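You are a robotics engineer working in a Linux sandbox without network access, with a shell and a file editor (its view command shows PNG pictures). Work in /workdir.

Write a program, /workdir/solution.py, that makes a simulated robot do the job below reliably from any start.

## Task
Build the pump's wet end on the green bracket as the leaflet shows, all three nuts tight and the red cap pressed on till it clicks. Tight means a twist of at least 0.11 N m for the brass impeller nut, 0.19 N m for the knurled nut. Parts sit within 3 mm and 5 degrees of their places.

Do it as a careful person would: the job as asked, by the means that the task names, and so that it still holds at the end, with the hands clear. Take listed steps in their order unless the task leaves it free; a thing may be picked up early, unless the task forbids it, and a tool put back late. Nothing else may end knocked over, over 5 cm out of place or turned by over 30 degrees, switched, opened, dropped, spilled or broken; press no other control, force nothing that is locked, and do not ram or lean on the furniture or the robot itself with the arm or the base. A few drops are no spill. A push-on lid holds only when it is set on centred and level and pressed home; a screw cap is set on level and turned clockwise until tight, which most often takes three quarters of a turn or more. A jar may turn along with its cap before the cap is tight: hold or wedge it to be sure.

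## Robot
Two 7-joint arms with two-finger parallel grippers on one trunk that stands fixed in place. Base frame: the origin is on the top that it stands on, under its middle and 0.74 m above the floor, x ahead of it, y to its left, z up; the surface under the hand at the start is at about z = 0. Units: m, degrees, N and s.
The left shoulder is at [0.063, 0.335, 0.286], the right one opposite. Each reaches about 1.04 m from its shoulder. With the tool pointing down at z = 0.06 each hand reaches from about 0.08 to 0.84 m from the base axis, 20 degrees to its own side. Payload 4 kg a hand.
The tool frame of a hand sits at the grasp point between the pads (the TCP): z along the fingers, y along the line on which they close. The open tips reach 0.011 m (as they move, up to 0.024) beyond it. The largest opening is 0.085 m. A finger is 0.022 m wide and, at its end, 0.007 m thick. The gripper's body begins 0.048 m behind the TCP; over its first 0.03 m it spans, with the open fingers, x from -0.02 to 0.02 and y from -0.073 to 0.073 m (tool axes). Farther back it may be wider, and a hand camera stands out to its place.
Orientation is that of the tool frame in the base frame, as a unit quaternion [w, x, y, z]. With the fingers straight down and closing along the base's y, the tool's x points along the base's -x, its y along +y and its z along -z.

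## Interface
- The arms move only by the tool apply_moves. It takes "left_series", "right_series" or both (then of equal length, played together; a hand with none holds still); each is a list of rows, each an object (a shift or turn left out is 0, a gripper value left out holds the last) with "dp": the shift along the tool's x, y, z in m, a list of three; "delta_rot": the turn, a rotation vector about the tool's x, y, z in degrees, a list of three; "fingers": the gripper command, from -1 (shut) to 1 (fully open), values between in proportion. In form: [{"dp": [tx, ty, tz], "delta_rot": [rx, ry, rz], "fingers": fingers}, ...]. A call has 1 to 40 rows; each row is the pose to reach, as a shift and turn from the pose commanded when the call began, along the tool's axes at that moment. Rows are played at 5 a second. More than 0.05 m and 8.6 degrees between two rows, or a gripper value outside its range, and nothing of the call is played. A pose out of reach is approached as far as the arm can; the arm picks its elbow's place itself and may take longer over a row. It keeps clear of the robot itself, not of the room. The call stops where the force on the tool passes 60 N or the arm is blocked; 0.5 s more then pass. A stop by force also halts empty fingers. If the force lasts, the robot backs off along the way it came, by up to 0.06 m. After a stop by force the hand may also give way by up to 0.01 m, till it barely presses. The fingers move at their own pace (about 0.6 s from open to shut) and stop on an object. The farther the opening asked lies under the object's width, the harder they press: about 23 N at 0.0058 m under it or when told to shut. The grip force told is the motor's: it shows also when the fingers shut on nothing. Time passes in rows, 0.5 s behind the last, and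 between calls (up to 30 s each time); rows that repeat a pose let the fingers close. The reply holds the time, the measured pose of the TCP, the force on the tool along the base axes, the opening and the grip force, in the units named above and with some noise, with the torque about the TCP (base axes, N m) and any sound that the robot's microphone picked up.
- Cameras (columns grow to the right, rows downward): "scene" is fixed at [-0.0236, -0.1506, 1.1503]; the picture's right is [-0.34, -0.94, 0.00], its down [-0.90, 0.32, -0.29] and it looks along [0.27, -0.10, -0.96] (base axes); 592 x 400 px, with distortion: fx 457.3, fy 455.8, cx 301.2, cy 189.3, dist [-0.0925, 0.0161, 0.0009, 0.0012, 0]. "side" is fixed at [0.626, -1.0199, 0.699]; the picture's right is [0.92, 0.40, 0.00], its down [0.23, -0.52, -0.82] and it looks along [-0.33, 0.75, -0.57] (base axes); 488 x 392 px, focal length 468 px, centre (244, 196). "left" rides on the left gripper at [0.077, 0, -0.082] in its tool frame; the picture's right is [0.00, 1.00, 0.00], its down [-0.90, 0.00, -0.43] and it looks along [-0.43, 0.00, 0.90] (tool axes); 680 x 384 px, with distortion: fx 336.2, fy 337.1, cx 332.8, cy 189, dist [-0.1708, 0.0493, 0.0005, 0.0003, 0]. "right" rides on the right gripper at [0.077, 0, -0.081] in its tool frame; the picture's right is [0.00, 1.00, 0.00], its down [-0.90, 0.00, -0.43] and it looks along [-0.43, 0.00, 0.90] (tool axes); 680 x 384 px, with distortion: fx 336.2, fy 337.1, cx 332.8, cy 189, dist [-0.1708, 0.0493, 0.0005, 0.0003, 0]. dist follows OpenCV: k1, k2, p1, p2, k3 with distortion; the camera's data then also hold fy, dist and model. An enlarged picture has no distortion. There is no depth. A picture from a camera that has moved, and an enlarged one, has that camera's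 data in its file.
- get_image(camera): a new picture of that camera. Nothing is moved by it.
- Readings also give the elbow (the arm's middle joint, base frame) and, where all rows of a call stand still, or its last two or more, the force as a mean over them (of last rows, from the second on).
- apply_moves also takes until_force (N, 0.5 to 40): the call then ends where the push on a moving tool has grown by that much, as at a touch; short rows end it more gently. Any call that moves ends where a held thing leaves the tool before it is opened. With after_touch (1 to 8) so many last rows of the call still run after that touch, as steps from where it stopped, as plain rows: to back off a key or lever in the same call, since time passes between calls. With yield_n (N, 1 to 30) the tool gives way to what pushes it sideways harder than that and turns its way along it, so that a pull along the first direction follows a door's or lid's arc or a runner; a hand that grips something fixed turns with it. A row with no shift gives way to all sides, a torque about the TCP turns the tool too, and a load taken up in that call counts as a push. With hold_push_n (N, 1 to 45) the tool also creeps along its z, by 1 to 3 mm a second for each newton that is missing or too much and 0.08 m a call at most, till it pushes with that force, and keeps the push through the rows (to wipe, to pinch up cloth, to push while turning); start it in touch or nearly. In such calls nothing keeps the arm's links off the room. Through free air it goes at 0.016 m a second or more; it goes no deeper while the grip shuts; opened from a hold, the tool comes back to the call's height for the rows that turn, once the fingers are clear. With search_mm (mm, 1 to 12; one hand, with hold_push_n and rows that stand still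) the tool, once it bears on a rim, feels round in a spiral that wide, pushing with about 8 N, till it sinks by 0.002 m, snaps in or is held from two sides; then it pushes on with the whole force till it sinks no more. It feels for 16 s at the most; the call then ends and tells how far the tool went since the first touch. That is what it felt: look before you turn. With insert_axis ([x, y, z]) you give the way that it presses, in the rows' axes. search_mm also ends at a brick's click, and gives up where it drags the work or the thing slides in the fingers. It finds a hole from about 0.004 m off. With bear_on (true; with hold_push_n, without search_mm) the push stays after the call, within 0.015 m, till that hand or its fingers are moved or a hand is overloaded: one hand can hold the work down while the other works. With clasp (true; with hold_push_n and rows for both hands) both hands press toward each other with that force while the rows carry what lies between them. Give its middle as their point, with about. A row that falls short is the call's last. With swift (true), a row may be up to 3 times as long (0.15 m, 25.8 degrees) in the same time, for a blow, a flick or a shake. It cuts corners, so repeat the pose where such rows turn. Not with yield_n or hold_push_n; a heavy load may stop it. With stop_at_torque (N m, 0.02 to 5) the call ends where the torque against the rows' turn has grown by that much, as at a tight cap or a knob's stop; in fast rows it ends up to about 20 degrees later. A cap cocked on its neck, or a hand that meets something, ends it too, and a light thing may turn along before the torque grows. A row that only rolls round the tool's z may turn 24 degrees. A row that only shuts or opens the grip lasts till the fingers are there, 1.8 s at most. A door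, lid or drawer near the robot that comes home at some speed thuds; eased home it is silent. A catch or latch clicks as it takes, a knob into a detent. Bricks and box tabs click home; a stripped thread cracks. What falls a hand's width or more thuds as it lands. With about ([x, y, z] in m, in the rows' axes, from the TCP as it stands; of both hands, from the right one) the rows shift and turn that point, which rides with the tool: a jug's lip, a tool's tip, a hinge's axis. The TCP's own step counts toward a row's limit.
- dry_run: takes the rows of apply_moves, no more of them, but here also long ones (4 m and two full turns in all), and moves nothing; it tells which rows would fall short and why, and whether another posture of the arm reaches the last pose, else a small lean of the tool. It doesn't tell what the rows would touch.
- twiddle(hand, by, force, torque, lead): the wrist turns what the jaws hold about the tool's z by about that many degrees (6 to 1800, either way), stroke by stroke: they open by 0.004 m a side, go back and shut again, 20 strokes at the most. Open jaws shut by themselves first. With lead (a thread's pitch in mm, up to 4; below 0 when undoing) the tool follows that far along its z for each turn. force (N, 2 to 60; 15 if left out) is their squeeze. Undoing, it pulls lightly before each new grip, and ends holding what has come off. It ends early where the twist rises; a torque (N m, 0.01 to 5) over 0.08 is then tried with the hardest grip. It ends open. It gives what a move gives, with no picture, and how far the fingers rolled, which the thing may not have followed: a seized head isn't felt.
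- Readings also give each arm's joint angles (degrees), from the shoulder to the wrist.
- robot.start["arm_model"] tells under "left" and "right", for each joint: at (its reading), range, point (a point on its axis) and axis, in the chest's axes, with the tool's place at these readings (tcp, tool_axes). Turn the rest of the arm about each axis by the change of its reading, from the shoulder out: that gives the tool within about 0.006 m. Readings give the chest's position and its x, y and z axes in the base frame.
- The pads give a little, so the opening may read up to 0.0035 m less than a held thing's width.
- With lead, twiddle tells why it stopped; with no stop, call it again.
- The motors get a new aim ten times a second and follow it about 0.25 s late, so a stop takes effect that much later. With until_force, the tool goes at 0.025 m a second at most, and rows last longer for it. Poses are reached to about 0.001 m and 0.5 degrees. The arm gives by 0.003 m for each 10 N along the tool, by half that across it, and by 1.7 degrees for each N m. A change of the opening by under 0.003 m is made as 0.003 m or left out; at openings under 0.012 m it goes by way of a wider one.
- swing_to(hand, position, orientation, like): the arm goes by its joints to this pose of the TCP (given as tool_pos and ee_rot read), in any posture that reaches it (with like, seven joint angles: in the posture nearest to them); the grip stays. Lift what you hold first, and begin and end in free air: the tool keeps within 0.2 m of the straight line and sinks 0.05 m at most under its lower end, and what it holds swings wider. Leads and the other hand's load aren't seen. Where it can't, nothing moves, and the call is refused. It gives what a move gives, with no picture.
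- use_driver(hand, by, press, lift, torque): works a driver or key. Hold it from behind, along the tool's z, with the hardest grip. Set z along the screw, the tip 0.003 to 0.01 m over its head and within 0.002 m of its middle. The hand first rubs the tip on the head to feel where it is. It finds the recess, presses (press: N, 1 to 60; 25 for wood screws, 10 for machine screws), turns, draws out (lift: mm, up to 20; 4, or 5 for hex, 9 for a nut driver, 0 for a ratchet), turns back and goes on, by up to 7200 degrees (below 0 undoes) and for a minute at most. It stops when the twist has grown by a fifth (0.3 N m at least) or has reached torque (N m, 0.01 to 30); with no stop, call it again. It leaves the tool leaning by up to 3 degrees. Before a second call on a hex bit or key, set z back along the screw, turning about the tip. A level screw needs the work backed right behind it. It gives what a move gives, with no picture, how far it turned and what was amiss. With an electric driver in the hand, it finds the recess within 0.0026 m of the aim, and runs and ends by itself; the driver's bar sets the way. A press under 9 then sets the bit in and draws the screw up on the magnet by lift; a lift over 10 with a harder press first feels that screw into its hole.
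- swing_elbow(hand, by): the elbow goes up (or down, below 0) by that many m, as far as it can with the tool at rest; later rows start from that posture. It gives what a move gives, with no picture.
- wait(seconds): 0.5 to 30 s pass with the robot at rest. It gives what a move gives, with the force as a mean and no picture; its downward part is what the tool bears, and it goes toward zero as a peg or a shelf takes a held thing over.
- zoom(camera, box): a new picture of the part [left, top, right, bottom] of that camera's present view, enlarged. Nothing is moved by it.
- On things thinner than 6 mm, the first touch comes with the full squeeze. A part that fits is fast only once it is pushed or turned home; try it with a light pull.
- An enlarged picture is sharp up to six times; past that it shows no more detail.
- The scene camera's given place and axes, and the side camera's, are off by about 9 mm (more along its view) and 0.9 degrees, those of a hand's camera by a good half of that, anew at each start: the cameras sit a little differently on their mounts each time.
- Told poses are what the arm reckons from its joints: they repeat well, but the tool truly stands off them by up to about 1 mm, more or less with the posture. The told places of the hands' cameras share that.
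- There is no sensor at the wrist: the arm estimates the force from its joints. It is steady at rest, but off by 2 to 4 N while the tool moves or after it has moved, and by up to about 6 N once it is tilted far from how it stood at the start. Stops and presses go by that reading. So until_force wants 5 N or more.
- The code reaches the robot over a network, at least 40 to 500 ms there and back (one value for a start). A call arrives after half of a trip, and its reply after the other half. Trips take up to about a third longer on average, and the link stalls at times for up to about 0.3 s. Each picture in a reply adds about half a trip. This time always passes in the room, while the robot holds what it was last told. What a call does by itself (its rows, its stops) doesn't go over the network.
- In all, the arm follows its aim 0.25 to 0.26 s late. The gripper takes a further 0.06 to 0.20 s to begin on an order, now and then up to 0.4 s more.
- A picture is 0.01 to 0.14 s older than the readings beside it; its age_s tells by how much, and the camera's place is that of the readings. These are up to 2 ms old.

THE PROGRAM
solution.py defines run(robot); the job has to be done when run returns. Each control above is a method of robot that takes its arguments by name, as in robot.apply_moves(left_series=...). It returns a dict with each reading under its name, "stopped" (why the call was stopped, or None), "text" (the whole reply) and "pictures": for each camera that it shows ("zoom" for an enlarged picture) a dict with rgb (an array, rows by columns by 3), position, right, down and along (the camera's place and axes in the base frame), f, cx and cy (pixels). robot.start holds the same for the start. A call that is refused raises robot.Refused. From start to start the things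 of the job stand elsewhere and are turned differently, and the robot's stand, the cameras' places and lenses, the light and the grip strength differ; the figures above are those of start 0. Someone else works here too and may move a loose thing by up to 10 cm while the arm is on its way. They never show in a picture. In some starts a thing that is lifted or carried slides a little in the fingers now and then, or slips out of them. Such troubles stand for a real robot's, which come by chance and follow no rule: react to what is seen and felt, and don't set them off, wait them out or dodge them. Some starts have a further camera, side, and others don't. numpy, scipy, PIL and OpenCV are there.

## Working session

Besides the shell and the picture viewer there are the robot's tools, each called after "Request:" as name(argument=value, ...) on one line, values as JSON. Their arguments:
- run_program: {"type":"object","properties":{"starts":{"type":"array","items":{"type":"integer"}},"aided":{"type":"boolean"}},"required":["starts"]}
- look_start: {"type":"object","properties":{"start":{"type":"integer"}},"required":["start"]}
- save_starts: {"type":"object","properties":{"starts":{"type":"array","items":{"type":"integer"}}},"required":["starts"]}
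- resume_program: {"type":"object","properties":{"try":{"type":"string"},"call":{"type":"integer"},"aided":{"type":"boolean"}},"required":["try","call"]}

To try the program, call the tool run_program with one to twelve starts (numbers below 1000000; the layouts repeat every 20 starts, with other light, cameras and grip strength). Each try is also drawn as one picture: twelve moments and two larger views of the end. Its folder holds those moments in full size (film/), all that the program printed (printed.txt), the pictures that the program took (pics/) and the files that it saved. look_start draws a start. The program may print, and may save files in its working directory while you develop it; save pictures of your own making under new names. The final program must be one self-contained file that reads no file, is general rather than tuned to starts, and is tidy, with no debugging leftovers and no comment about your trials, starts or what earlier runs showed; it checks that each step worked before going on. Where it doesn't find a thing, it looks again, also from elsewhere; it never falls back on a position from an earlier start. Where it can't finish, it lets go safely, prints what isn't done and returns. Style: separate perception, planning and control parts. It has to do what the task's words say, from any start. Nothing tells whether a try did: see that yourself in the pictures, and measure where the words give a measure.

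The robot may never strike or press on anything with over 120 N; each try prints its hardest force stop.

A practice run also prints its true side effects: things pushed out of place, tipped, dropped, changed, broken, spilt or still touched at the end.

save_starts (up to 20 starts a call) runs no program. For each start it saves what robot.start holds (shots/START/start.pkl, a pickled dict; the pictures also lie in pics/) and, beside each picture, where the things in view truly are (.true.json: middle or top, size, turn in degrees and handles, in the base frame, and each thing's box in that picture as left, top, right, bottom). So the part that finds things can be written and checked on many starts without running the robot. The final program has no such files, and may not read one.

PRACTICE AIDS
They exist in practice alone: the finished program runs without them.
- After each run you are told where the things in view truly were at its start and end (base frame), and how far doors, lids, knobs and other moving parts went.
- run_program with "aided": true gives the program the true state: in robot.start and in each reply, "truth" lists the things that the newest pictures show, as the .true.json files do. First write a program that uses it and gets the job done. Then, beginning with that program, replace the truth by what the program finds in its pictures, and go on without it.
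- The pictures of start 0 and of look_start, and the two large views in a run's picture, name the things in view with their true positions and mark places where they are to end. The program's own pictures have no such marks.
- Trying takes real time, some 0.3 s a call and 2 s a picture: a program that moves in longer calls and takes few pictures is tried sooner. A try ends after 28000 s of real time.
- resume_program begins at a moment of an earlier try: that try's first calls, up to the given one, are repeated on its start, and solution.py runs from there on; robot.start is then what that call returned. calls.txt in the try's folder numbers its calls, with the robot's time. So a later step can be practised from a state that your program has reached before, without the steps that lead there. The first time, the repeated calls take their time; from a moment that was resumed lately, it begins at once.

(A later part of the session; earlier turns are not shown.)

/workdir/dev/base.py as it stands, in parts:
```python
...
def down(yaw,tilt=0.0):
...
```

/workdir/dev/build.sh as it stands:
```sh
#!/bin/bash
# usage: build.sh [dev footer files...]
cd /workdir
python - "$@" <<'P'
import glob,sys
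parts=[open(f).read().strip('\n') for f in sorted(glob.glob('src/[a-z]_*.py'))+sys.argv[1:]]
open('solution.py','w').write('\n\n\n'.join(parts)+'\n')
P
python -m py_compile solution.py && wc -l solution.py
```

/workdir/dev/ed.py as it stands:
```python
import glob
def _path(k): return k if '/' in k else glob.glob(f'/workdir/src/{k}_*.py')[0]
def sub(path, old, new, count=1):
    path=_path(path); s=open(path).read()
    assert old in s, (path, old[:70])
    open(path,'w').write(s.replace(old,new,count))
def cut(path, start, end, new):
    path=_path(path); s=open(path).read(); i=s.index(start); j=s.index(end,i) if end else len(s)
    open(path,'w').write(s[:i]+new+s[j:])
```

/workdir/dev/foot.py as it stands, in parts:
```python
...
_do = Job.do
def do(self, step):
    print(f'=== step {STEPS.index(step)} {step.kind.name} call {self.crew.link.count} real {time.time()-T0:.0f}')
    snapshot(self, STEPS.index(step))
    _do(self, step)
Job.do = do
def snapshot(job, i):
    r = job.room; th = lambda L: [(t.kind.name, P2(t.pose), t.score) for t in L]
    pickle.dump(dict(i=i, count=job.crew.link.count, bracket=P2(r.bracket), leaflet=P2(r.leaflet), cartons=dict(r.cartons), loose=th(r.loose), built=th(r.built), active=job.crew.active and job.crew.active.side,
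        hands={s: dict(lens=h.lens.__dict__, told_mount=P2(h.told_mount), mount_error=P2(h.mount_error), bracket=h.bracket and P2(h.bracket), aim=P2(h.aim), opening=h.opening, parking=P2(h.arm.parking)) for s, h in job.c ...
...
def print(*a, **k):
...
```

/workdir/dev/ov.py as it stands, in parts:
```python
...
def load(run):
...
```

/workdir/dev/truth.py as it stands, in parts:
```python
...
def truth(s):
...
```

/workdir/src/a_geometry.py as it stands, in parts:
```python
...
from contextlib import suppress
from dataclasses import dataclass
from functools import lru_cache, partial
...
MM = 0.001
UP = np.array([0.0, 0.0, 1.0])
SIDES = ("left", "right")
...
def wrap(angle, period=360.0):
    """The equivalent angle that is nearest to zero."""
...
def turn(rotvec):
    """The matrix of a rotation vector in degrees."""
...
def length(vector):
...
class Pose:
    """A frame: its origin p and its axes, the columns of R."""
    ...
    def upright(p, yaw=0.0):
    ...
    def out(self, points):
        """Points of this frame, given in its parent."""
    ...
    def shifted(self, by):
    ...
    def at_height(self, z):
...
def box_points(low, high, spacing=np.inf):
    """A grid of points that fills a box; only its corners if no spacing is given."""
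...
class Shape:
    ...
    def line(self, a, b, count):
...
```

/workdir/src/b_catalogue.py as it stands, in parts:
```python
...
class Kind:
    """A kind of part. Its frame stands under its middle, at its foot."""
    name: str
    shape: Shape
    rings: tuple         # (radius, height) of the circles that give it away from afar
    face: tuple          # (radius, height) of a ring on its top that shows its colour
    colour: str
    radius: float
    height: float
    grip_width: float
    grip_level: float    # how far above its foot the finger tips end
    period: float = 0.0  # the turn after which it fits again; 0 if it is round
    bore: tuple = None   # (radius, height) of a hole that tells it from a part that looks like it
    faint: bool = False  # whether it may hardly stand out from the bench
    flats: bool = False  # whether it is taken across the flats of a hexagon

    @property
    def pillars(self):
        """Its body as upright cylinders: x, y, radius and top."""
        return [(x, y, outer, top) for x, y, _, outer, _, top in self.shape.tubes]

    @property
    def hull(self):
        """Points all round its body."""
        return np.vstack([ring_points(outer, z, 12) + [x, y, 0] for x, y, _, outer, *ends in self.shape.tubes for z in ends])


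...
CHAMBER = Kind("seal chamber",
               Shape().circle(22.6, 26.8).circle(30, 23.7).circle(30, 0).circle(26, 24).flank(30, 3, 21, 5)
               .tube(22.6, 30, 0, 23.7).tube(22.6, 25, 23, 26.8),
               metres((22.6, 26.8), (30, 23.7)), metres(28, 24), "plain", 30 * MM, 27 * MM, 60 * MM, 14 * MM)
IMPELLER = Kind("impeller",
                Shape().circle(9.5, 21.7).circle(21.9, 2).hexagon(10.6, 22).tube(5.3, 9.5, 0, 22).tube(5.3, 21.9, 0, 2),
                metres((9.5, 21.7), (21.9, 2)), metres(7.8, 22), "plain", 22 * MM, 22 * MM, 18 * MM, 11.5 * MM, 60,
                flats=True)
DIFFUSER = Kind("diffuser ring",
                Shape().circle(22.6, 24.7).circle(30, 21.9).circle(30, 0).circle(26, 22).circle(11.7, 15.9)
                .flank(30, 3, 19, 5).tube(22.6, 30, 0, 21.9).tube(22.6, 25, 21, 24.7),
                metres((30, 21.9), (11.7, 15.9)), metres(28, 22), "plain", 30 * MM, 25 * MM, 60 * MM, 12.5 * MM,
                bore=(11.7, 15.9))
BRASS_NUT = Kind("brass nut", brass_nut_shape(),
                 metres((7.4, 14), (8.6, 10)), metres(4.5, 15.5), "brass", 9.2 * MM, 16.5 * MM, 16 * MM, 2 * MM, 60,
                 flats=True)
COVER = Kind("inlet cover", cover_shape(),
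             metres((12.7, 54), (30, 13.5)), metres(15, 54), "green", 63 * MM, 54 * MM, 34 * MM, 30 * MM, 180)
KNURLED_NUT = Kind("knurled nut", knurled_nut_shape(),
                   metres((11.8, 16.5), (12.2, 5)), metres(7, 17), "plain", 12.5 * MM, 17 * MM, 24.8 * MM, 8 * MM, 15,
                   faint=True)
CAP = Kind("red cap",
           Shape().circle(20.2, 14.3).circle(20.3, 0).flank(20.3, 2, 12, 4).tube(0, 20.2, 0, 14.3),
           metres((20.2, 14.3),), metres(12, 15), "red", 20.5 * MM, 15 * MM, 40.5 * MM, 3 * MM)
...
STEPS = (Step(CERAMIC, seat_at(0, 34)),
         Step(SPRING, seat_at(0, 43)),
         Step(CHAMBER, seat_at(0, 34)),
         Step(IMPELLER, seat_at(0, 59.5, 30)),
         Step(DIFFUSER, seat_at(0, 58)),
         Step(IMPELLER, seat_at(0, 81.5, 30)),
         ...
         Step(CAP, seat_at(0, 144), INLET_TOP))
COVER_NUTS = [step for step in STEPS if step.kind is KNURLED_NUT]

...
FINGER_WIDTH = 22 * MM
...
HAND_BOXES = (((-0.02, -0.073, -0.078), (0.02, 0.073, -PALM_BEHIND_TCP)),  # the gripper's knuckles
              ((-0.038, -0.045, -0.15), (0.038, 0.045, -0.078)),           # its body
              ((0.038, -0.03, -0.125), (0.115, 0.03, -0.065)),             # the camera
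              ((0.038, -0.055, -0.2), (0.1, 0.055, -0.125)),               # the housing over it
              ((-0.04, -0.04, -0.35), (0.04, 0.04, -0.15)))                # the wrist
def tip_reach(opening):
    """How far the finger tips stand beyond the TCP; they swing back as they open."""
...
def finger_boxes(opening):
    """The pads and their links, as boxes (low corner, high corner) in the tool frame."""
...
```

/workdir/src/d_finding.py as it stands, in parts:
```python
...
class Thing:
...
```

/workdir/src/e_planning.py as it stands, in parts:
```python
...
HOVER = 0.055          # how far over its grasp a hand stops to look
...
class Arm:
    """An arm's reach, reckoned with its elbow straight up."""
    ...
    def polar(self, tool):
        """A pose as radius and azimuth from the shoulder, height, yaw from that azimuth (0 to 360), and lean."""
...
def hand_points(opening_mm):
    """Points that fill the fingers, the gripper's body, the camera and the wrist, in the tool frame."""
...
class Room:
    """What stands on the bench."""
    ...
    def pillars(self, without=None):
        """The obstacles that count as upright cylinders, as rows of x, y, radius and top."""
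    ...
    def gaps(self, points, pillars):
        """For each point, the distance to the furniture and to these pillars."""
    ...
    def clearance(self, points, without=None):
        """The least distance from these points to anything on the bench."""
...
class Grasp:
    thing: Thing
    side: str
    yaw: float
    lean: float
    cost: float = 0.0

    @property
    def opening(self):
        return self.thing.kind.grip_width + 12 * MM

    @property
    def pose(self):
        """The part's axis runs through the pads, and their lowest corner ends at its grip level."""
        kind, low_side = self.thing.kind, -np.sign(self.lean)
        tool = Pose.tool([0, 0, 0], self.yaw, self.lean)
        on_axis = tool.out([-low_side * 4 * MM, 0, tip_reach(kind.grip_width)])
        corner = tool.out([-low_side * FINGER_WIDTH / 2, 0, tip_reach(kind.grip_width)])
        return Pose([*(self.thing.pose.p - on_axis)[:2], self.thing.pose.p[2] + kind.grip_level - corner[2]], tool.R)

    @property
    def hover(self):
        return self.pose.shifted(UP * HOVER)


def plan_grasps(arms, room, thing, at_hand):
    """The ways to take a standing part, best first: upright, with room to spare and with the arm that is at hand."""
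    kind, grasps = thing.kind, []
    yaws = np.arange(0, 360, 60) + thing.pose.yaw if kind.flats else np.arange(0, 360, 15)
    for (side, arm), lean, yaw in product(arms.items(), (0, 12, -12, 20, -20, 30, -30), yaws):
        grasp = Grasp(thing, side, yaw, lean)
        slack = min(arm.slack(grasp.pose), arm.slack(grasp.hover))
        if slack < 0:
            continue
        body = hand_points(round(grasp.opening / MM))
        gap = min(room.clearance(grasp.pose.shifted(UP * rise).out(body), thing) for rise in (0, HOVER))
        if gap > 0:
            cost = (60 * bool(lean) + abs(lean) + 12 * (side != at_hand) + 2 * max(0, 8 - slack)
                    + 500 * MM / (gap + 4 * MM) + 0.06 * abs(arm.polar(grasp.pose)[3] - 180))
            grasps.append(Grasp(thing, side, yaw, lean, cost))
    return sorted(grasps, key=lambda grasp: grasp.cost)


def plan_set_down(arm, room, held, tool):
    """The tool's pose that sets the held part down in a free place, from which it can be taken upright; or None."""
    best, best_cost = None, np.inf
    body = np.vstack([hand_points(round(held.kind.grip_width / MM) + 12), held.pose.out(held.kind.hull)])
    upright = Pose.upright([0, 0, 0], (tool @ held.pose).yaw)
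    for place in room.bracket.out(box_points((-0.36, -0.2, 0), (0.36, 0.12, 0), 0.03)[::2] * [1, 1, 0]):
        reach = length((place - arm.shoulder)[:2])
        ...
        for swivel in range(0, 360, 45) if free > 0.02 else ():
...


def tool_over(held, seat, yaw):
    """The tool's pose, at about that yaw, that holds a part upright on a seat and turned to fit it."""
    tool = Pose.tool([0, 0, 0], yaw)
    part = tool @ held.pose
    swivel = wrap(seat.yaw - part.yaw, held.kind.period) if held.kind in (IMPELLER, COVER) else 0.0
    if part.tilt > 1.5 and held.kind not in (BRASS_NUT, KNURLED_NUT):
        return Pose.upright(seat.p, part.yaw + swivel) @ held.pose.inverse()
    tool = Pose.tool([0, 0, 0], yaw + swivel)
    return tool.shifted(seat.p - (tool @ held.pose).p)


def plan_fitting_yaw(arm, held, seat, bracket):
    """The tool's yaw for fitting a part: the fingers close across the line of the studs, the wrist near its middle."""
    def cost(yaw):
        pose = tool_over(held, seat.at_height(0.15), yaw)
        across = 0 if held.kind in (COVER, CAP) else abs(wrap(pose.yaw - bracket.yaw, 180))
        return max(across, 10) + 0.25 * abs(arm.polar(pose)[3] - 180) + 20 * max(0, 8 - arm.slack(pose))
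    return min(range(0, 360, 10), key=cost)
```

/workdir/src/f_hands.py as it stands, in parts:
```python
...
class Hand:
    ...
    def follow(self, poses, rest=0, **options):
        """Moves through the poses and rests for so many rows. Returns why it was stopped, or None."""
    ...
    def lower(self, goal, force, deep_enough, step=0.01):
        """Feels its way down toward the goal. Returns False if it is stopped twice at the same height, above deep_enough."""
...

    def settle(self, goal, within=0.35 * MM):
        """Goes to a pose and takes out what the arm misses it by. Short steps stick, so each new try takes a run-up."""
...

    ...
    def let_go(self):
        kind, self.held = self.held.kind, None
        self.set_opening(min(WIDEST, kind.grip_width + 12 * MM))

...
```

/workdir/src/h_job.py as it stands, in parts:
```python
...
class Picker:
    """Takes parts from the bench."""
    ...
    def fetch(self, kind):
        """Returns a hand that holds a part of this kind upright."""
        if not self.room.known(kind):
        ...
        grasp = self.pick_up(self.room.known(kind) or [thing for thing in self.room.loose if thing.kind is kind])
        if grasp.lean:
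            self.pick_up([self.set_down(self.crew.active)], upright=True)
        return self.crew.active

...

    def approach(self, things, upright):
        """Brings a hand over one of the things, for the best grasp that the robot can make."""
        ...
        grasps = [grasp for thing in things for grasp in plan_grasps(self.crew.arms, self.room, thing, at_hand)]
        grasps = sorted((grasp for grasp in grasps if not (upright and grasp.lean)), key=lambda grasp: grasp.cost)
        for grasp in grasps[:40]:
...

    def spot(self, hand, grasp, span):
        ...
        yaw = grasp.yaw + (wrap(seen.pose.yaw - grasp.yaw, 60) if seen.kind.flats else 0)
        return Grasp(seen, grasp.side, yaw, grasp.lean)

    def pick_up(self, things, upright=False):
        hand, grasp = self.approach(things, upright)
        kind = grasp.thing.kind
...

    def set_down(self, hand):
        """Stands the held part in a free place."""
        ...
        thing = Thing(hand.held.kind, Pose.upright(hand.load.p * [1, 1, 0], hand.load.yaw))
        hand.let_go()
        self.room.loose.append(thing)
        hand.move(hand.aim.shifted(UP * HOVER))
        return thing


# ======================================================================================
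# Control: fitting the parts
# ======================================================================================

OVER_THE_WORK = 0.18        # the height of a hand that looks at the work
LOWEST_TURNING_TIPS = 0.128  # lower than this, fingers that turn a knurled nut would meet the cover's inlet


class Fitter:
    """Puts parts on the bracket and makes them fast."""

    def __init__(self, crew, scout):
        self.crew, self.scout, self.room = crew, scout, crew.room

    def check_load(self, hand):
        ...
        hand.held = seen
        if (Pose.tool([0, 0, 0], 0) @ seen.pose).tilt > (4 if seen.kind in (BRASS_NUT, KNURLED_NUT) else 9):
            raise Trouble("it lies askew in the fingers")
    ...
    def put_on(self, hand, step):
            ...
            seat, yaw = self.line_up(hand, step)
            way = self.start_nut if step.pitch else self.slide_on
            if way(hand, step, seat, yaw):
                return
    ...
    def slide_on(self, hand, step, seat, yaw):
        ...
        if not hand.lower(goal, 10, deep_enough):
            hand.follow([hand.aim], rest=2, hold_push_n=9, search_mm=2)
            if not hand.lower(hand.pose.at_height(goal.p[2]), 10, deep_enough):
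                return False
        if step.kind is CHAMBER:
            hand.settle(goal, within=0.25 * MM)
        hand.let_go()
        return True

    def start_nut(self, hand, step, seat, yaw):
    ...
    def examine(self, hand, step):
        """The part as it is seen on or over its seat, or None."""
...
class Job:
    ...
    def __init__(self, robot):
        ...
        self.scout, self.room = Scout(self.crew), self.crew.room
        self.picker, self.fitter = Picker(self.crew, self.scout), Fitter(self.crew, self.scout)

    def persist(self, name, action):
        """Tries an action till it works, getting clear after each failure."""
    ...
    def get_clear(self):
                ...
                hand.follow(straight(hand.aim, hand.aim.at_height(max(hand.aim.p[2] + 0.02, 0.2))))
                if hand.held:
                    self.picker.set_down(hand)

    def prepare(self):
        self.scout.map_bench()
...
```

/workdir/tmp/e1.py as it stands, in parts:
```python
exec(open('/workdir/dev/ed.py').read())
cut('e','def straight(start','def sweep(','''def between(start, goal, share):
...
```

View /workdir/tmp/a.png

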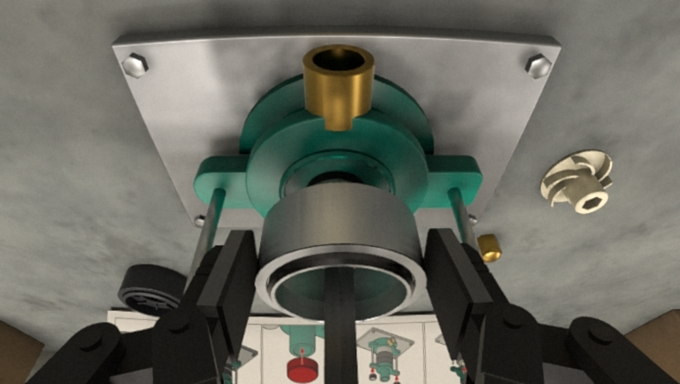

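```bash
cd /workdir && cat dev/truth.py | head -30; ls shots | head -50 | tr '\n' ' '; cat > tmp/c1.py <<'P'
exec(open('/workdir/dev/ov.py').read())
st=pickle.load(open('/workdir/shots/0/start.pkl','rb'))
arms={s:Arm(st,s) for s in SIDES}; room=Room(arms.values()); room.robot=[(9,9,.01,.01)]
room.bracket=Pose(); room.leaflet=Pose([0,.3,0])
def gp(yaw,lean,d,level=5):
    tool=Pose.tool([0,0,0],yaw,lean); low=-np.sign(lean); tip=tip_reach(.06)
    on=tool.out([-low*d*MM,0,tip]); c=tool.out([low*.011,0,tip])
    return Pose([-on[0],-on[1],.034+level*MM-c[2]],tool.R)
pil=room.pillars()
pil=pil[pil[:,3]>0.1]
for lean in (-22,-26,-30,22,26,30):
    for d in (2,4,7):
        print(lean,d,[[round(float(room.gaps(gp(y,lean,d).out(hand_points(o)),pil).min())*1e3,1) for o in (60,68)] for y in (90,80,70,60,45,30)])
P
python tmp/c1.py
```

```text
import json,glob,numpy as np
def truth(s):
    T={}
    for f in glob.glob(f'/workdir/shots/{s}/pics/*.true.json'):
        for t in json.load(open(f))['things']:
            T[(t['name'],tuple(t['centre']))]=t
    return [t for k,t in sorted(T.items())]
0 1 10 11 12 13 14 15 16 17 18 19 2 3 4 5 6 7 8 9 -22 2 [[-2.1, -0.5], [-2.7, -0.4], [-0.3, -1.8], [-0.3, -1.6], [1.0, -0.2], [-1.3, -1.3]]
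-22 4 [[-0.3, 0.9], [-1.6, -0.2], [-1.1, -2.1], [-1.8, -1.7], [1.0, -0.2], [-0.2, -0.2]]
-22 7 [[2.4, 1.5], [-2.4, -0.0], [-2.1, -2.1], [-0.9, -2.2], [1.0, -0.2], [1.0, 2.3]]
-26 2 [[0.2, 1.4], [-2.9, -0.2], [-1.1, -2.0], [-1.9, -2.5], [0.9, -0.2], [1.4, 1.4]]
-26 4 [[2.0, 1.0], [-2.1, 0.2], [-0.5, -1.5], [-1.2, -1.7], [1.3, 0.0], [1.0, 1.9]]
-26 7 [[4.7, 1.8], [-2.5, -0.2], [-2.8, -2.8], [-1.8, -2.6], [0.9, -0.2], [0.3, 0.3]]
-30 2 [[2.6, 1.2], [-1.2, -0.1], [-2.8, -2.8], [-1.0, -1.2], [1.3, -0.1], [-0.1, -0.1]]
-30 4 [[4.3, 1.0], [-2.9, -0.0], [-1.2, -2.0], [-0.8, -2.5], [0.9, -0.2], [-1.2, -1.2]]
-30 7 [[5.3, 2.1], [-1.8, 0.2], [-0.5, -1.9], [-1.8, -0.9], [-0.5, -1.3], [-0.4, -0.4]]
22 2 [[-2.1, -0.5], [-2.7, -0.4], [-0.3, -1.8], [-0.3, -1.6], [1.0, -0.2], [-1.3, -1.3]]
22 4 [[-0.3, 0.9], [-1.6, -0.2], [-1.1, -2.1], [-1.8, -1.7], [1.0, -0.2], [-0.2, -0.2]]
22 7 [[2.4, 1.5], [-2.4, -0.0], [-2.1, -2.1], [-0.9, -2.2], [1.0, -0.2], [1.0, 2.3]]
26 2 [[0.2, 1.4], [-2.9, -0.2], [-1.1, -2.0], [-1.9, -2.5], [0.9, -0.2], [1.4, 1.4]]
26 4 [[2.0, 1.0], [-2.1, 0.2], [-0.5, -1.5], [-1.2, -1.7], [1.3, 0.0], [1.0, 1.9]]
26 7 [[4.7, 1.8], [-2.5, -0.2], [-2.8, -2.8], [-1.8, -2.6], [0.9, -0.2], [0.3, 0.3]]
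30 2 [[2.6, 1.2], [-1.2, -0.1], [-2.8, -2.8], [-1.0, -1.2], [1.3, -0.1], [-0.1, -0.1]]
30 4 [[4.3, 1.0], [-2.9, -0.0], [-1.2, -2.0], [-0.8, -2.5], [0.9, -0.2], [-1.2, -1.2]]
30 7 [[5.3, 2.1], [-1.8, 0.2], [-0.5, -1.9], [-1.8, -0.9], [-0.5, -1.3], [-0.4, -0.4]]
```

```bash
cd /workdir && python - <<'P'
s=open('/workdir/tmp/c1.py').read()
s=s[:s.index('for lean in')]+'''
def hp(o): return np.vstack([box_points(*b,2*MM) for b in finger_boxes(o*MM)+list(HAND_BOXES[:3])])
H={o:hp(o) for o in (60,66)}
for lean in (-16,-20,-25,-30):
    for d in (7,9,11,13):
        print(lean,d,[[round(float(room.gaps(gp(y,lean,d).out(H[o]),pil[i:i+1] if i==0 else pil[-2:]).min())*1e3,1) for o in (60,66)] for y,i in ((90,0),(90,1),(84,1))])
print(pil)
'''
s=s.replace("pil=pil[pil[:,3]>0.1]","pil=pil[pil[:,3]>0.1]; pil[0]=[0,0,.0055,.136]")
exec(s)
P
```

```text
-16 7 [[0.5, 0.5], [-2.4, -1.6], [-2.7, -2.3]]
-16 9 [[2.4, 2.4], [-0.5, 0.1], [-2.7, -2.3]]
-16 11 [[4.3, 4.3], [1.4, 2.0], [-2.7, -2.3]]
-16 13 [[6.3, 6.3], [3.4, 3.9], [-2.0, -1.5]]
-20 7 [[5.2, 5.2], [0.8, 1.4], [-2.7, -2.3]]
-20 9 [[7.1, 7.1], [2.7, 3.1], [-2.6, -2.0]]
-20 11 [[8.8, 8.8], [4.5, 4.4], [-0.9, -0.3]]
-20 13 [[9.4, 9.4], [6.4, 5.8], [1.0, 1.6]]
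-25 7 [[10.7, 10.7], [4.2, 2.5], [-1.2, -0.5]]
-25 9 [[11.0, 11.0], [5.7, 3.5], [0.6, 1.3]]
-25 11 [[11.5, 11.5], [6.6, 4.8], [2.4, 1.7]]
-25 13 [[12.8, 12.8], [7.7, 6.2], [4.2, 2.2]]
-30 7 [[16.1, 16.1], [5.3, 2.8], [1.5, 1.7]]
-30 9 [[17.9, 17.9], [5.9, 3.8], [3.2, 1.7]]
-30 11 [[19.6, 19.6], [6.8, 5.1], [4.7, 1.8]]
-30 13 [[21.3, 21.3], [7.9, 6.5], [4.9, 2.4]]
[[ 0.    0.    0.01  0.14]
 [ 0.    0.    0.    0.13]
 [ 0.05  0.    0.    0.13]
 [-0.05  0.    0.    0.13]]
```

```bash
cd /workdir && cat > tmp/e2.py <<'P'
exec(open('/workdir/dev/ed.py').read())
sub('b','''    flats: bool = False  # whether it is taken across the flats of a hexagon
''','''    flats: bool = False  # whether it is taken across the flats of a hexagon
    lean: float = 0.0    # how far a hand has to lean to bring it down past the tip of the shaft
''')
sub('b','"plain", 30 * MM, 27 * MM, 60 * MM, 14 * MM)','"plain", 30 * MM, 27 * MM, 60 * MM, 7 * MM, lean=20)')
sub('b','25 * MM, 60 * MM, 12.5 * MM,','25 * MM, 60 * MM, 14 * MM,')
sub('b','''COVER_NUTS = [step''','''CASINGS = (CHAMBER, DIFFUSER, COVER)  # these are not guided by the shaft, but drop over a low spigot
COVER_NUTS = [step''')
cut('e','''    @property
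    def pose(self):
        """The part's axis runs''','''    @property
    def hover''','''    @property
    def pose(self):
        """The part's axis runs through the pads, and their lowest corner ends at its grip level."""
        kind, low_side = self.thing.kind, -np.sign(self.lean)
        tool = Pose.tool([0, 0, 0], self.yaw, self.lean)
        on_axis = tool.out([low_side * (-10 if abs(self.lean) == kind.lean else 4) * MM, 0, tip_reach(kind.grip_width)])
        corner = tool.out([low_side * FINGER_WIDTH / 2, 0, tip_reach(kind.grip_width)])
        return Pose([*(self.thing.pose.p - on_axis)[:2], self.thing.pose.p[2] + kind.grip_level - corner[2]], tool.R)

''')
sub('e','''    lean: float
    cost: float = 0.0
''','''    lean: float
    cost: float = 0.0
    suits: bool = True  # whether the part can be fitted as it is held
''')
cut('e','def plan_grasps(','def plan_set_down','''def suits_fitting(arm, room, kind, lean):
    """Whether an arm can fit a part that it holds with this lean."""
    if not lean or abs(lean) != kind.lean:
        return abs(lean) == kind.lean
    seated = Thing(kind, room.bracket @ next(step.seat for step in STEPS if step.kind is kind))
    poses = [Grasp(seated, "", room.bracket.yaw + yaw, lean).pose for yaw in (90, 270)]
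    return any(min(arm.slack(pose), arm.slack(pose.shifted(UP * 0.12))) > 6 for pose in poses)


def plan_grasps(arms, room, thing, at_hand):
    """The ways to take a standing part, best first: as it is to be fitted, with room to spare, by the arm at hand."""
    kind, grasps = thing.kind, []
    yaws = np.arange(0, 360, 60) + thing.pose.yaw if kind.flats else np.arange(0, 360, 15)
    for (side, arm), lean in product(arms.items(), (0, 12, -12, 20, -20, 30, -30)):
        suits = suits_fitting(arm, room, kind, lean)
        for yaw in yaws:
            grasp = Grasp(thing, side, yaw, lean)
            slack = min(arm.slack(grasp.pose), arm.slack(grasp.hover))
            if slack < 0:
                continue
            body = hand_points(round(grasp.opening / MM))
            gap = min(room.clearance(grasp.pose.shifted(UP * rise).out(body), thing) for rise in (0, HOVER))
            if gap > 0:
                cost = ((0 if suits else 60 + abs(lean)) + 12 * (side != at_hand) + 2 * max(0, 8 - slack)
                        + 500 * MM / (gap + 4 * MM) + 0.06 * abs(arm.polar(grasp.pose)[3] - 180))
                grasps.append(Grasp(thing, side, yaw, lean, cost, suits))
    return sorted(grasps, key=lambda grasp: grasp.cost)


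''')
cut('e','def tool_over(',None,'''def tool_over(held, seat, yaw):
    """The tool's pose, at about that yaw, that holds a part upright on a seat and turned to fit it."""
    tool = Pose.tool([0, 0, 0], yaw)
    part = tool @ held.pose
    if part.tilt > 1.5 and held.kind not in (BRASS_NUT, KNURLED_NUT):
        hinge = np.cross(part.R[:, 2], UP)
        tool = Pose(R=turn(hinge / length(hinge) * part.tilt)) @ tool
    if held.kind in (IMPELLER, COVER):
        tool = Pose(R=turn(UP * wrap(seat.yaw - (tool @ held.pose).yaw, held.kind.period))) @ tool
    return tool.shifted(seat.p - (tool @ held.pose).p)


def plan_fitting_yaw(arm, held, seat, bracket):
    """The tool's yaw for fitting a part, clear of the studs and with the wrist near its middle.

    An upright hand closes across the line of the studs; one that leans has to lean square to that line.
    """
    def cost(yaw):
        pose = tool_over(held, seat.at_height(0.15), yaw)
        across = 0 if held.kind in (COVER, CAP) else abs(wrap(pose.yaw - bracket.yaw, 180))
        slack = min(arm.slack(pose), arm.slack(tool_over(held, seat, yaw)))
        return max(across, 10) + 0.25 * abs(arm.polar(pose)[3] - 180) + 20 * max(0, 8 - slack)
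    return min(bracket.yaw + (np.array([90, 270]) if held.kind.lean else np.arange(0, 360, 10)), key=cost)
''')
sub('h','''        """Returns a hand that holds a part of this kind upright."""''','''        """Returns a hand that holds a part of this kind as it is to be fitted."""''')
sub('h','''        if grasp.lean:
            self.pick_up([self.set_down(self.crew.active)], upright=True)''','''        if not grasp.suits:
            self.pick_up([self.set_down(self.crew.active)], for_fitting=True)''')
sub('h','def approach(self, things, upright):','def approach(self, things, for_fitting):')
sub('h','if not (upright and grasp.lean))','if grasp.suits or not for_fitting)')
sub('h','return Grasp(seen, grasp.side, yaw, grasp.lean)','return replace(grasp, thing=seen, yaw=yaw)')
sub('h','''    def pick_up(self, things, upright=False):
        hand, grasp = self.approach(things, upright)''','''    def pick_up(self, things, for_fitting=False):
        hand, grasp = self.approach(things, for_fitting)''')
sub('a','from dataclasses import dataclass','from dataclasses import dataclass, replace')
sub('h','if (Pose.tool([0, 0, 0], 0) @ seen.pose).tilt >','if hand.load.tilt >')
sub('h','''            way = self.start_nut if step.pitch else self.slide_on
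''','''            way = self.start_nut if step.pitch else self.nest if step.kind in CASINGS else self.slide_on
''')
sub('h','''        if step.kind is CHAMBER:
            hand.settle(goal, within=0.25 * MM)
        hand.let_go()
        return True
''','''        hand.let_go()
        return True

    def nest(self, hand, step, seat, yaw):
        """Sets a casing over its spigot and lets it go there. Returns whether it went down."""
        seated = tool_over(hand.held, seat, yaw)
        over = seated.shifted(UP * 6 * MM)
        if not hand.lower(over, 10, over.p[2] + MM):
            return False
        hand.settle(over)
        deep_enough = seated.p[2] + 1.3 * MM
        if not hand.lower(seated.shifted(-UP * 2 * MM), 8, deep_enough, step=0.004):
            hand.feel_about()
            if hand.pose.p[2] > deep_enough:
                return False
        print('  nested', (hand.pose.p - seated.p) * 1e3)
        hand.let_go()
        return True
''')
sub('h','hand.follow([hand.aim], rest=2, hold_push_n=9, search_mm=2)','hand.feel_about()')
sub('f','''    def settle(self''','''    def feel_about(self):
        """Bears down on what it touches and feels round in a small spiral for the way in."""
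        self.follow([self.aim], rest=2, hold_push_n=9, search_mm=2, insert_axis=(-UP @ self.aim.R).tolist())

    def settle(self''')
sub('f','kind.grip_width + 12 * MM))','kind.grip_width + 8 * MM))')
sub('h','''                if hand.held:
                    self.picker.set_down(hand)
''','''                if hand.held:
                    self.picker.set_down(hand)
                    self.offered = False
''')
sub('h','''        self.picker, self.fitter = Picker(self.crew, self.scout), Fitter(self.crew, self.scout)
''','''        self.picker, self.fitter = Picker(self.crew, self.scout), Fitter(self.crew, self.scout)
        self.offered = False  # whether the part in hand may have been left on its seat
''')
F='/workdir/dev/foot.py'
sub(F,'''    _do(self, step)
''','''    _do(self, step)
    i = STEPS.index(step)
    if i + 1 < len(STEPS):
        print('  ABSENT'); self.fitter.examine(self.crew.active, STEPS[i + 1])
''')
P
python tmp/e2.py; dev/build.sh dev/dbg.py dev/foot.py
cat > tmp/c2.py <<'P'
exec(open('/workdir/dev/ov.py').read()); exec(open('/workdir/dev/truth.py').read())
print([ (t['name'],t['centre']) for t in truth(0)])
P
python tmp/c2.py; ls dev/p*.py; head -30 dev/p5.py
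```

```text
2052 solution.py
[('brass impeller nut', [0.5, -0.164, 0.008]), ('ceramic seal ring', [0.322, 0.008, 0.005]), ('diffuser ring', [0.275, -0.426, 0.013]), ('diffuser ring', [0.56, -0.439, 0.013]), ('impeller', [0.108, -0.118, 0.011]), ('impeller', [0.16, -0.17, 0.011]), ('impeller', [0.19, -0.092, 0.011]), ('inlet cover', [0.58, -0.253, 0.027]), ('knurled nut', [0.472, -0.293, 0.009]), ('knurled nut', [0.715, -0.413, 0.009]), ('leaflet', [0.586, 0.077, 0.133]), ('red dust cap', [0.461, -0.031, 0.008]), ('spring seal', [0.243, -0.159, 0.008]), ('steel seal chamber', [0.12, 0.189, 0.014])]
dev/p1.py
dev/p2.py
dev/p3.py
dev/p4.py
dev/p5.py
dev/p5run.py
dev/probe.py
def travel(h, room, goal, rest=3):
    r = plan_route(h.arm, room, h.aim, goal, hand_points(int(h.opening*1000) if h.held is None else int(h.width*1000)) if h.held is None else np.vstack([hand_points(int(h.width*1000)), h.held.pose.out(h.held.kind.shape.points)]))
    assert r is not None, 'no route'
    s = h.follow(r, rest)
    if s: print('  STOP', s)
    q = np.array(h.reading('joint angles'))
    if abs(q[2]) > 25:
        print('  elbow', short(h)); rep = h.link.call('swing_elbow', hand=h.side, by=0.3); print('  ->', short(h), extra(rep))
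def eye_pose(h, point, yaw, lean, dist, off=(0, 0)):
    cam = Pose.tool([0, 0, 0], yaw, lean) @ h.mount
    return Pose.tool(point - cam.out([off[0], off[1], dist]), yaw, lean)
def calibrate(h, room):
    b = room.bracket; az = heading(b.p - h.arm.shoulder); S = []
    for rel, lean in ((180, 0), (120, -15), (240, -15), (200, -30)):
        travel(h, room, eye_pose(h, b.out([0, 0, .06]), az + rel, lean, 0.29, (0, -0.03)), 4)
        v = h.look(b.out(box_points((-.075, -.06, 0), (.075, .06, .14))))
        p = best_of([v], BRACKET.shape, b, shift_grid(.015, .001), (-2, 0, 2), .001)
        p = refine([v], BRACKET.shape, p, [3, 3, 3, 1.5, 1.5, 2], (2, 1.2, .6, .4))
        print('cal', p.p*1e3, round(p.yaw, 1), round(p.tilt, 2), round(match_score([v], BRACKET.shape, p), 2), short(h)); pack('cal', v, pose=(p.p, p.R))
        S.append((v.camera, v.camera.inverse() @ p))
    h.mount_error, h.bracket, res = solve_mount(S, b)
    print('mount', h.mount_error.p*1e3, rotvec_of(h.mount_error.R), h.bracket.p*1e3, h.bracket.yaw, res*1e3)
    room.bracket = h.bracket
def pick(h, room, thing, yaw):
    k = thing.kind
    h.opening = k.grip_width + .012
    g = lambda t, yaw: Pose.tool(t.pose.p*[1,1,0] + UP*(k.grip_level + tip_reach(k.grip_width)), yaw)
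    travel(h, room, g(thing, yaw).shifted(UP*.06), 4)
    v = h.look(thing.pose.out(box_points((-k.radius-.005,)*2+(0,), (k.radius+.005,)*2+(k.height,))))
    t = fit_standing([v], k, thing.pose); pack('pre '+k.name, v, pose=(t.pose.p, t.pose.R))
```

Request:
run_program(starts=[42,43,44,46,47,48], aided=true)

```text
start 42: the program ran to its end; ended at 1436 s after 446 calls; force stops 0; side effects: none; picture: runs/021_start42/film.png
truly, at the start (base frame, m): ceramic seal ring middle [0.25, 0.269, 0.005], turned 149.0 degrees; spring seal middle [0.275, 0.184, 0.008], turned -57.0 degrees; steel seal chamber middle [0.163, 0.213, 0.014], turned 46.0 degrees; impeller middle [0.392, 0.12, 0.011], turned -76.0 degrees; impeller middle [0.092, 0.087, 0.011], turned -62.0 degrees; impeller middle [0.235, 0.448, 0.011], turned 100.0 degrees; diffuser ring middle [0.134, -0.138, 0.013], turned -46.0 degrees; diffuser ring middle [0.247, -0.279, 0.013], turned 88.0 degrees; inlet cover middle [0.376, -0.258, 0.027], turned -32.0 degrees; brass impeller nut middle [0.191, -0.064, 0.008], turned 176.0 degrees; knurled nut middle [0.343, -0.061, 0.009], turned -71.0 degrees; knurled nut middle [0.369, -0.38, 0.009], turned -41.0 degrees; red dust cap middle [0.252, -0.148, 0.008], turned 70.0 degrees; leaflet middle [0.574, -0.03, 0.133], turned -88.0 degrees
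truly, at the end (base frame, m): ceramic seal ring middle [0.269, 0.05, 0.038], turned 163.0 degrees; spring seal middle [0.27, 0.05, 0.051], turned -59.0 degrees; steel seal chamber middle [0.27, 0.051, 0.048], turned 61.0 degrees; impeller middle [0.27, 0.05, 0.07], turned -90.0 degrees; impeller middle [0.27, 0.05, 0.092], turned -30.0 degrees; impeller middle [0.27, 0.05, 0.114], turned 150.0 degrees; diffuser ring middle [0.27, 0.05, 0.071], turned -156.0 degrees; diffuser ring middle [0.271, 0.05, 0.093], turned 84.0 degrees; inlet cover middle [0.271, 0.05, 0.129], turned -90.0 degrees; brass impeller nut middle [0.27, 0.05, 0.134], turned -171.0 degrees; knurled nut middle [0.27, -0.002, 0.126], turned 125.0 degrees; knurled nut middle [0.27, 0.102, 0.127], turned -117.0 degrees; red dust cap middle [0.271, 0.049, 0.152], turned 94.0 degrees; leaflet middle [0.574, -0.03, 0.133], turned -88.0 degrees
The wet end is built.
real 704 cpu 25

start 43: the program ran to its end; ended at 1309 s after 857 calls; force stops 0; side effects: none; picture: runs/021_start43/film.png
truly, at the start (base frame, m): ceramic seal ring middle [0.456, 0.335, 0.005], turned 121.0 degrees; spring seal middle [0.498, 0.442, 0.008], turned -59.0 degrees; steel seal chamber middle [0.248, 0.34, 0.014], turned 121.0 degrees; impeller middle [0.372, 0.327, 0.011], turned -154.0 degrees; impeller middle [0.182, -0.021, 0.011], turned 35.0 degrees; impeller middle [0.453, 0.204, 0.011], turned 61.0 degrees; diffuser ring middle [0.147, 0.238, 0.013], turned -54.0 degrees; diffuser ring middle [0.31, -0.176, 0.013], turned 176.0 degrees; inlet cover middle [0.217, -0.349, 0.027], turned -174.0 degrees; brass impeller nut middle [0.247, -0.076, 0.008], turned -58.0 degrees; knurled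 nut middle [0.139, -0.213, 0.009], turned -172.0 degrees; knurled nut middle [0.507, -0.121, 0.009], turned 35.0 degrees; red dust cap middle [0.206, 0.152, 0.008], turned 171.0 degrees; leaflet middle [0.62, 0.151, 0.133], turned -90.0 degrees
truly, at the end (base frame, m): ceramic seal ring middle [0.321, 0.1, 0.038], turned -169.0 degrees; spring seal middle [0.32, 0.1, 0.051], turned -49.0 degrees; steel seal chamber middle [0.319, 0.1, 0.048], turned 96.0 degrees; impeller middle [0.32, 0.1, 0.07], turned 148.0 degrees; impeller middle [0.32, 0.1, 0.092], turned 28.0 degrees; impeller middle [0.32, 0.1, 0.114], turned 28.0 degrees; diffuser ring middle [0.32, 0.1, 0.092], turned -103.0 degrees; diffuser ring middle [0.319, 0.1, 0.07], turned 157.0 degrees; inlet cover middle [0.319, 0.1, 0.129], turned -90.0 degrees; brass impeller nut middle [0.32, 0.1, 0.133], turned -78.0 degrees; knurled nut middle [0.118, -0.262, 0.009], turned -76.0 degrees; knurled nut middle [0.32, 0.048, 0.128], turned 63.0 degrees; red dust cap middle [0.206, 0.152, 0.008], turned 171.0 degrees; leaflet middle [0.62, 0.151, 0.133], turned -90.0 degrees
Trouble with the impeller: it is no longer where it was.
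Trouble with the knurled nut: it is no longer where it was.
Trouble with the knurled nut: the knurled nut left the fingers.
Trouble with the knurled nut: it is no longer where it was.
Trouble with the knurled nut: none is to be seen within reach.
Trouble with the knurled nut: none is to be seen within reach.
Trouble with the knurled nut: none is to be seen within reach.
Trouble with the knurled nut: none is to be seen within reach.
Trouble with the knurled nut: none is to be seen within reach.
Trouble with the knurled nut: none is to be seen within reach.
Trouble with the knurled nut: none is to be seen within reach.
Trouble with the knurled nut: none is to be seen within reach.
Stopping: the knurled nut could not be managed.
Not done: knurled nut, red cap.
real 794 cpu 190

start 44: the program ran to its end; ended at 786 s after 369 calls; force stops 0; side effects: none; picture: runs/021_start44/film.png
truly, at the start (base frame, m): ceramic seal ring middle [0.392, 0.352, 0.005], turned 25.0 degrees; spring seal middle [0.324, 0.45, 0.008], turned 96.0 degrees; steel seal chamber middle [0.451, 0.277, 0.014], turned 22.0 degrees; impeller middle [0.473, 0.083, 0.011], turned -172.0 degrees; impeller middle [0.438, 0.532, 0.011], turned -170.0 degrees; impeller middle [0.199, 0.384, 0.011], turned 50.0 degrees; diffuser ring middle [0.456, -0.203, 0.013], turned 32.0 degrees; diffuser ring middle [0.118, -0.062, 0.013], turned -129.0 degrees; inlet cover middle [0.332, 0.029, 0.027], turned 171.0 degrees; brass impeller nut middle [0.212, 0.057, 0.008], turned 63.0 degrees; knurled nut middle [0.45, 0.167, 0.009], turned 14.0 degrees; knurled nut middle [0.256, -0.195, 0.009], turned -138.0 degrees; red dust cap middle [0.201, 0.297, 0.008], turned -97.0 degrees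; leaflet middle [0.624, 0.274, 0.133], turned -89.0 degrees
truly, at the end (base frame, m): ceramic seal ring middle [0.32, 0.2, 0.038], turned 26.0 degrees; spring seal middle [0.32, 0.2, 0.051], turned -8.0 degrees; steel seal chamber middle [0.32, 0.2, 0.048], turned 98.0 degrees; impeller middle [0.32, 0.2, 0.092], turned -91.0 degrees; impeller middle [0.32, 0.2, 0.07], turned 30.0 degrees; impeller middle [0.32, 0.2, 0.114], turned -31.0 degrees; diffuser ring middle [0.32, 0.201, 0.092], turned 133.0 degrees; diffuser ring middle [0.319, 0.201, 0.07], turned -179.0 degrees; inlet cover middle [0.32, 0.201, 0.129], turned 90.0 degrees; brass impeller nut middle [0.32, 0.2, 0.134], turned 25.0 degrees; knurled nut middle [0.32, 0.148, 0.128], turned 162.0 degrees; knurled nut middle [0.268, -0.188, 0.012], turned -147.0 degrees; red dust cap middle [0.201, 0.297, 0.008], turned -97.0 degrees; leaflet middle [0.624, 0.274, 0.133], turned -89.0 degrees
Trouble with the knurled nut: the knurled nut left the fingers.
Trouble with the knurled nut: the arm fell short.
Trouble with the knurled nut: the arm fell short.
Trouble with the knurled nut: the arm fell short.
Trouble with the knurled nut: the arm fell short.
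Trouble with the knurled nut: the arm fell short.
Trouble with the knurled nut: the arm fell short.
Trouble with the knurled nut: the arm fell short.
Trouble with the knurled nut: the arm fell short.
Stopping: the knurled nut could not be managed.
Not done: knurled nut, red cap.
real 363 cpu 25

start 46: the program ran to its end; ended at 448 s after 222 calls; force stops 0; side effects: none; picture: runs/021_start46/film.png
truly, at the start (base frame, m): ceramic seal ring middle [0.27, 0.202, 0.005], turned 166.0 degrees; spring seal middle [0.166, 0.151, 0.008], turned -1.0 degrees; steel seal chamber middle [0.212, 0.093, 0.014], turned -43.0 degrees; impeller middle [0.23, -0.026, 0.011], turned -64.0 degrees; impeller middle [0.052, -0.09, 0.011], turned 121.0 degrees; impeller middle [0.304, 0.007, 0.011], turned 142.0 degrees; diffuser ring middle [0.204, -0.186, 0.013], turned 86.0 degrees; diffuser ring middle [0.469, -0.054, 0.013], turned 78.0 degrees; inlet cover middle [0.692, -0.293, 0.027], turned -19.0 degrees; brass impeller nut middle [0.566, -0.308, 0.008], turned 133.0 degrees; knurled nut middle [0.536, -0.127, 0.009], turned 20.0 degrees; knurled nut middle [0.541, -0.42, 0.009], turned 62.0 degrees; red dust cap middle [0.483, -0.253, 0.008], turned 164.0 degrees; leaflet middle [0.579, 0.084, 0.133], turned -45.0 degrees
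truly, at the end (base frame, m): ceramic seal ring middle [0.27, 0.202, 0.005], turned 166.0 degrees; spring seal middle [0.166, 0.151, 0.008], turned -1.0 degrees; steel seal chamber middle [0.212, 0.093, 0.014], turned -43.0 degrees; impeller middle [0.23, -0.026, 0.011], turned -64.0 degrees; impeller middle [0.052, -0.09, 0.011], turned 121.0 degrees; impeller middle [0.304, 0.007, 0.011], turned 142.0 degrees; diffuser ring middle [0.204, -0.186, 0.013], turned 86.0 degrees; diffuser ring middle [0.469, -0.054, 0.013], turned 78.0 degrees; inlet cover middle [0.692, -0.293, 0.027], turned -19.0 degrees; brass impeller nut middle [0.566, -0.308, 0.008], turned 133.0 degrees; knurled nut middle [0.536, -0.127, 0.009], turned 20.0 degrees; knurled nut middle [0.541, -0.42, 0.009], turned 62.0 degrees; red dust cap middle [0.483, -0.253, 0.008], turned 164.0 degrees
Trouble with the survey: the left camera's views of the bracket do not agree.
Trouble with the survey: the left camera's views of the bracket do not agree.
Trouble with the survey: the left camera's views of the bracket do not agree.
Trouble with the survey: the left camera's views of the bracket do not agree.
Trouble with the survey: the left camera's views of the bracket do not agree.
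Trouble with the survey: the left camera's views of the bracket do not agree.
Trouble with the survey: the left camera's views of the bracket do not agree.
Trouble with the survey: the left camera's views of the bracket do not agree.
Stopping: the survey could not be managed.
Not done: ceramic seal ring, spring seal, seal chamber, impeller, diffuser ring, impeller, diffuser ring, impeller, brass nut, inlet cover, knurled nut, knurled nut, red cap.
real 182 cpu 36

start 47: the program ran to its end; ended at 736 s after 487 calls; force stops 0; side effects: none; picture: runs/021_start47/film.png
truly, at the start (base frame, m): ceramic seal ring middle [0.219, 0.173, 0.005], turned -39.0 degrees; spring seal middle [0.283, 0.228, 0.008], turned -140.0 degrees; steel seal chamber middle [0.173, 0.36, 0.014], turned 2.0 degrees; impeller middle [0.393, 0.288, 0.011], turned -95.0 degrees; impeller middle [0.32, 0.453, 0.011], turned -164.0 degrees; impeller middle [0.458, 0.217, 0.011], turned 151.0 degrees; diffuser ring middle [0.217, -0.032, 0.013], turned -48.0 degrees; diffuser ring middle [0.291, -0.36, 0.013], turned -8.0 degrees; inlet cover middle [0.358, -0.167, 0.027], turned -47.0 degrees; brass impeller nut middle [0.179, 0.119, 0.008], turned 91.0 degrees; knurled nut middle [0.131, -0.23, 0.009], turned -5.0 degrees; knurled nut middle [0.374, -0.279, 0.009], turned -49.0 degrees; red dust cap middle [0.449, -0.025, 0.008], turned -162.0 degrees; leaflet middle [0.626, 0.125, 0.133], turned -89.0 degrees
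truly, at the end (base frame, m): ceramic seal ring middle [0.32, 0.1, 0.038], turned 2.0 degrees; spring seal middle [0.32, 0.1, 0.051], turned -140.0 degrees; steel seal chamber middle [0.321, 0.1, 0.048], turned 77.0 degrees; impeller middle [0.32, 0.1, 0.093], turned -150.0 degrees; impeller middle [0.32, 0.1, 0.071], turned 90.0 degrees; impeller middle [0.32, 0.1, 0.115], turned 150.0 degrees; diffuser ring middle [0.32, 0.1, 0.071], turned 6.0 degrees; diffuser ring middle [0.321, 0.1, 0.093], turned -27.0 degrees; inlet cover middle [0.358, -0.167, 0.027], turned -47.0 degrees; brass impeller nut middle [-0.079, 0.32, 0.008], turned 141.0 degrees; knurled nut middle [0.131, -0.23, 0.009], turned -5.0 degrees; knurled nut middle [0.374, -0.279, 0.009], turned -49.0 degrees; red dust cap middle [0.449, -0.025, 0.008], turned -162.0 degrees
Trouble with the brass nut: the grip shut on nothing.
Trouble with the brass nut: none is to be seen within reach.
Trouble with the brass nut: none is to be seen within reach.
Trouble with the brass nut: none is to be seen within reach.
Trouble with the brass nut: none is to be seen within reach.
Trouble with the brass nut: none is to be seen within reach.
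Trouble with the brass nut: none is to be seen within reach.
Trouble with the brass nut: none is to be seen within reach.
Stopping: the brass nut could not be managed.
Not done: brass nut, inlet cover, knurled nut, knurled nut, red cap.
real 382 cpu 88

start 48: the program ran to its end; ended at 1116 s after 419 calls; force stops 0; side effects: none; picture: runs/021_start48/film.png
truly, at the start (base frame, m): ceramic seal ring middle [0.422, 0.149, 0.005], turned 96.0 degrees; spring seal middle [0.294, -0.029, 0.008], turned -150.0 degrees; steel seal chamber middle [0.417, 0.249, 0.014], turned -123.0 degrees; impeller middle [0.314, 0.32, 0.011], turned 151.0 degrees; impeller middle [0.354, 0.417, 0.011], turned 36.0 degrees; impeller middle [0.238, 0.439, 0.011], turned -155.0 degrees; diffuser ring middle [0.235, -0.3, 0.013], turned -118.0 degrees; diffuser ring middle [0.094, -0.05, 0.013], turned -3.0 degrees; inlet cover middle [0.354, -0.149, 0.027], turned -129.0 degrees; brass impeller nut middle [0.219, 0.154, 0.008], turned 98.0 degrees; knurled nut middle [0.316, -0.277, 0.009], turned -28.0 degrees; knurled nut middle [0.207, -0.036, 0.009], turned -173.0 degrees; red dust cap middle [0.16, 0.151, 0.008], turned -88.0 degrees; leaflet middle [0.63, 0.078, 0.133], turned -90.0 degrees
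truly, at the end (base frame, m): ceramic seal ring middle [0.32, 0.1, 0.038], turned 29.0 degrees; spring seal middle [0.32, 0.1, 0.051], turned -140.0 degrees; steel seal chamber middle [0.321, 0.1, 0.048], turned 178.0 degrees; impeller middle [0.32, 0.1, 0.092], turned 150.0 degrees; impeller middle [0.32, 0.1, 0.07], turned -90.0 degrees; impeller middle [0.32, 0.1, 0.114], turned 89.0 degrees; diffuser ring middle [0.32, 0.101, 0.092], turned -23.0 degrees; diffuser ring middle [0.32, 0.1, 0.07], turned -53.0 degrees; inlet cover middle [0.319, 0.101, 0.129], turned -90.0 degrees; brass impeller nut middle [0.32, 0.1, 0.134], turned 127.0 degrees; knurled nut middle [0.32, 0.152, 0.128], turned 134.0 degrees; knurled nut middle [0.32, 0.048, 0.128], turned -69.0 degrees; red dust cap middle [0.16, 0.151, 0.008], turned -88.0 degrees; leaflet middle [0.63, 0.078, 0.133], turned -90.0 degrees
Trouble with the knurled nuts: the arm fell short.
Trouble with the knurled nuts: the arm fell short.
Trouble with the knurled nuts: the arm fell short.
Trouble with the knurled nuts: the arm fell short.
Trouble with the knurled nuts: the arm fell short.
Trouble with the knurled nuts: the arm fell short.
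Trouble with the knurled nuts: the arm fell short.
Trouble with the knurled nuts: the arm fell short.
Stopping: the knurled nuts could not be managed.
Not done: knurled nut, red cap.
real 475 cpu 27
```

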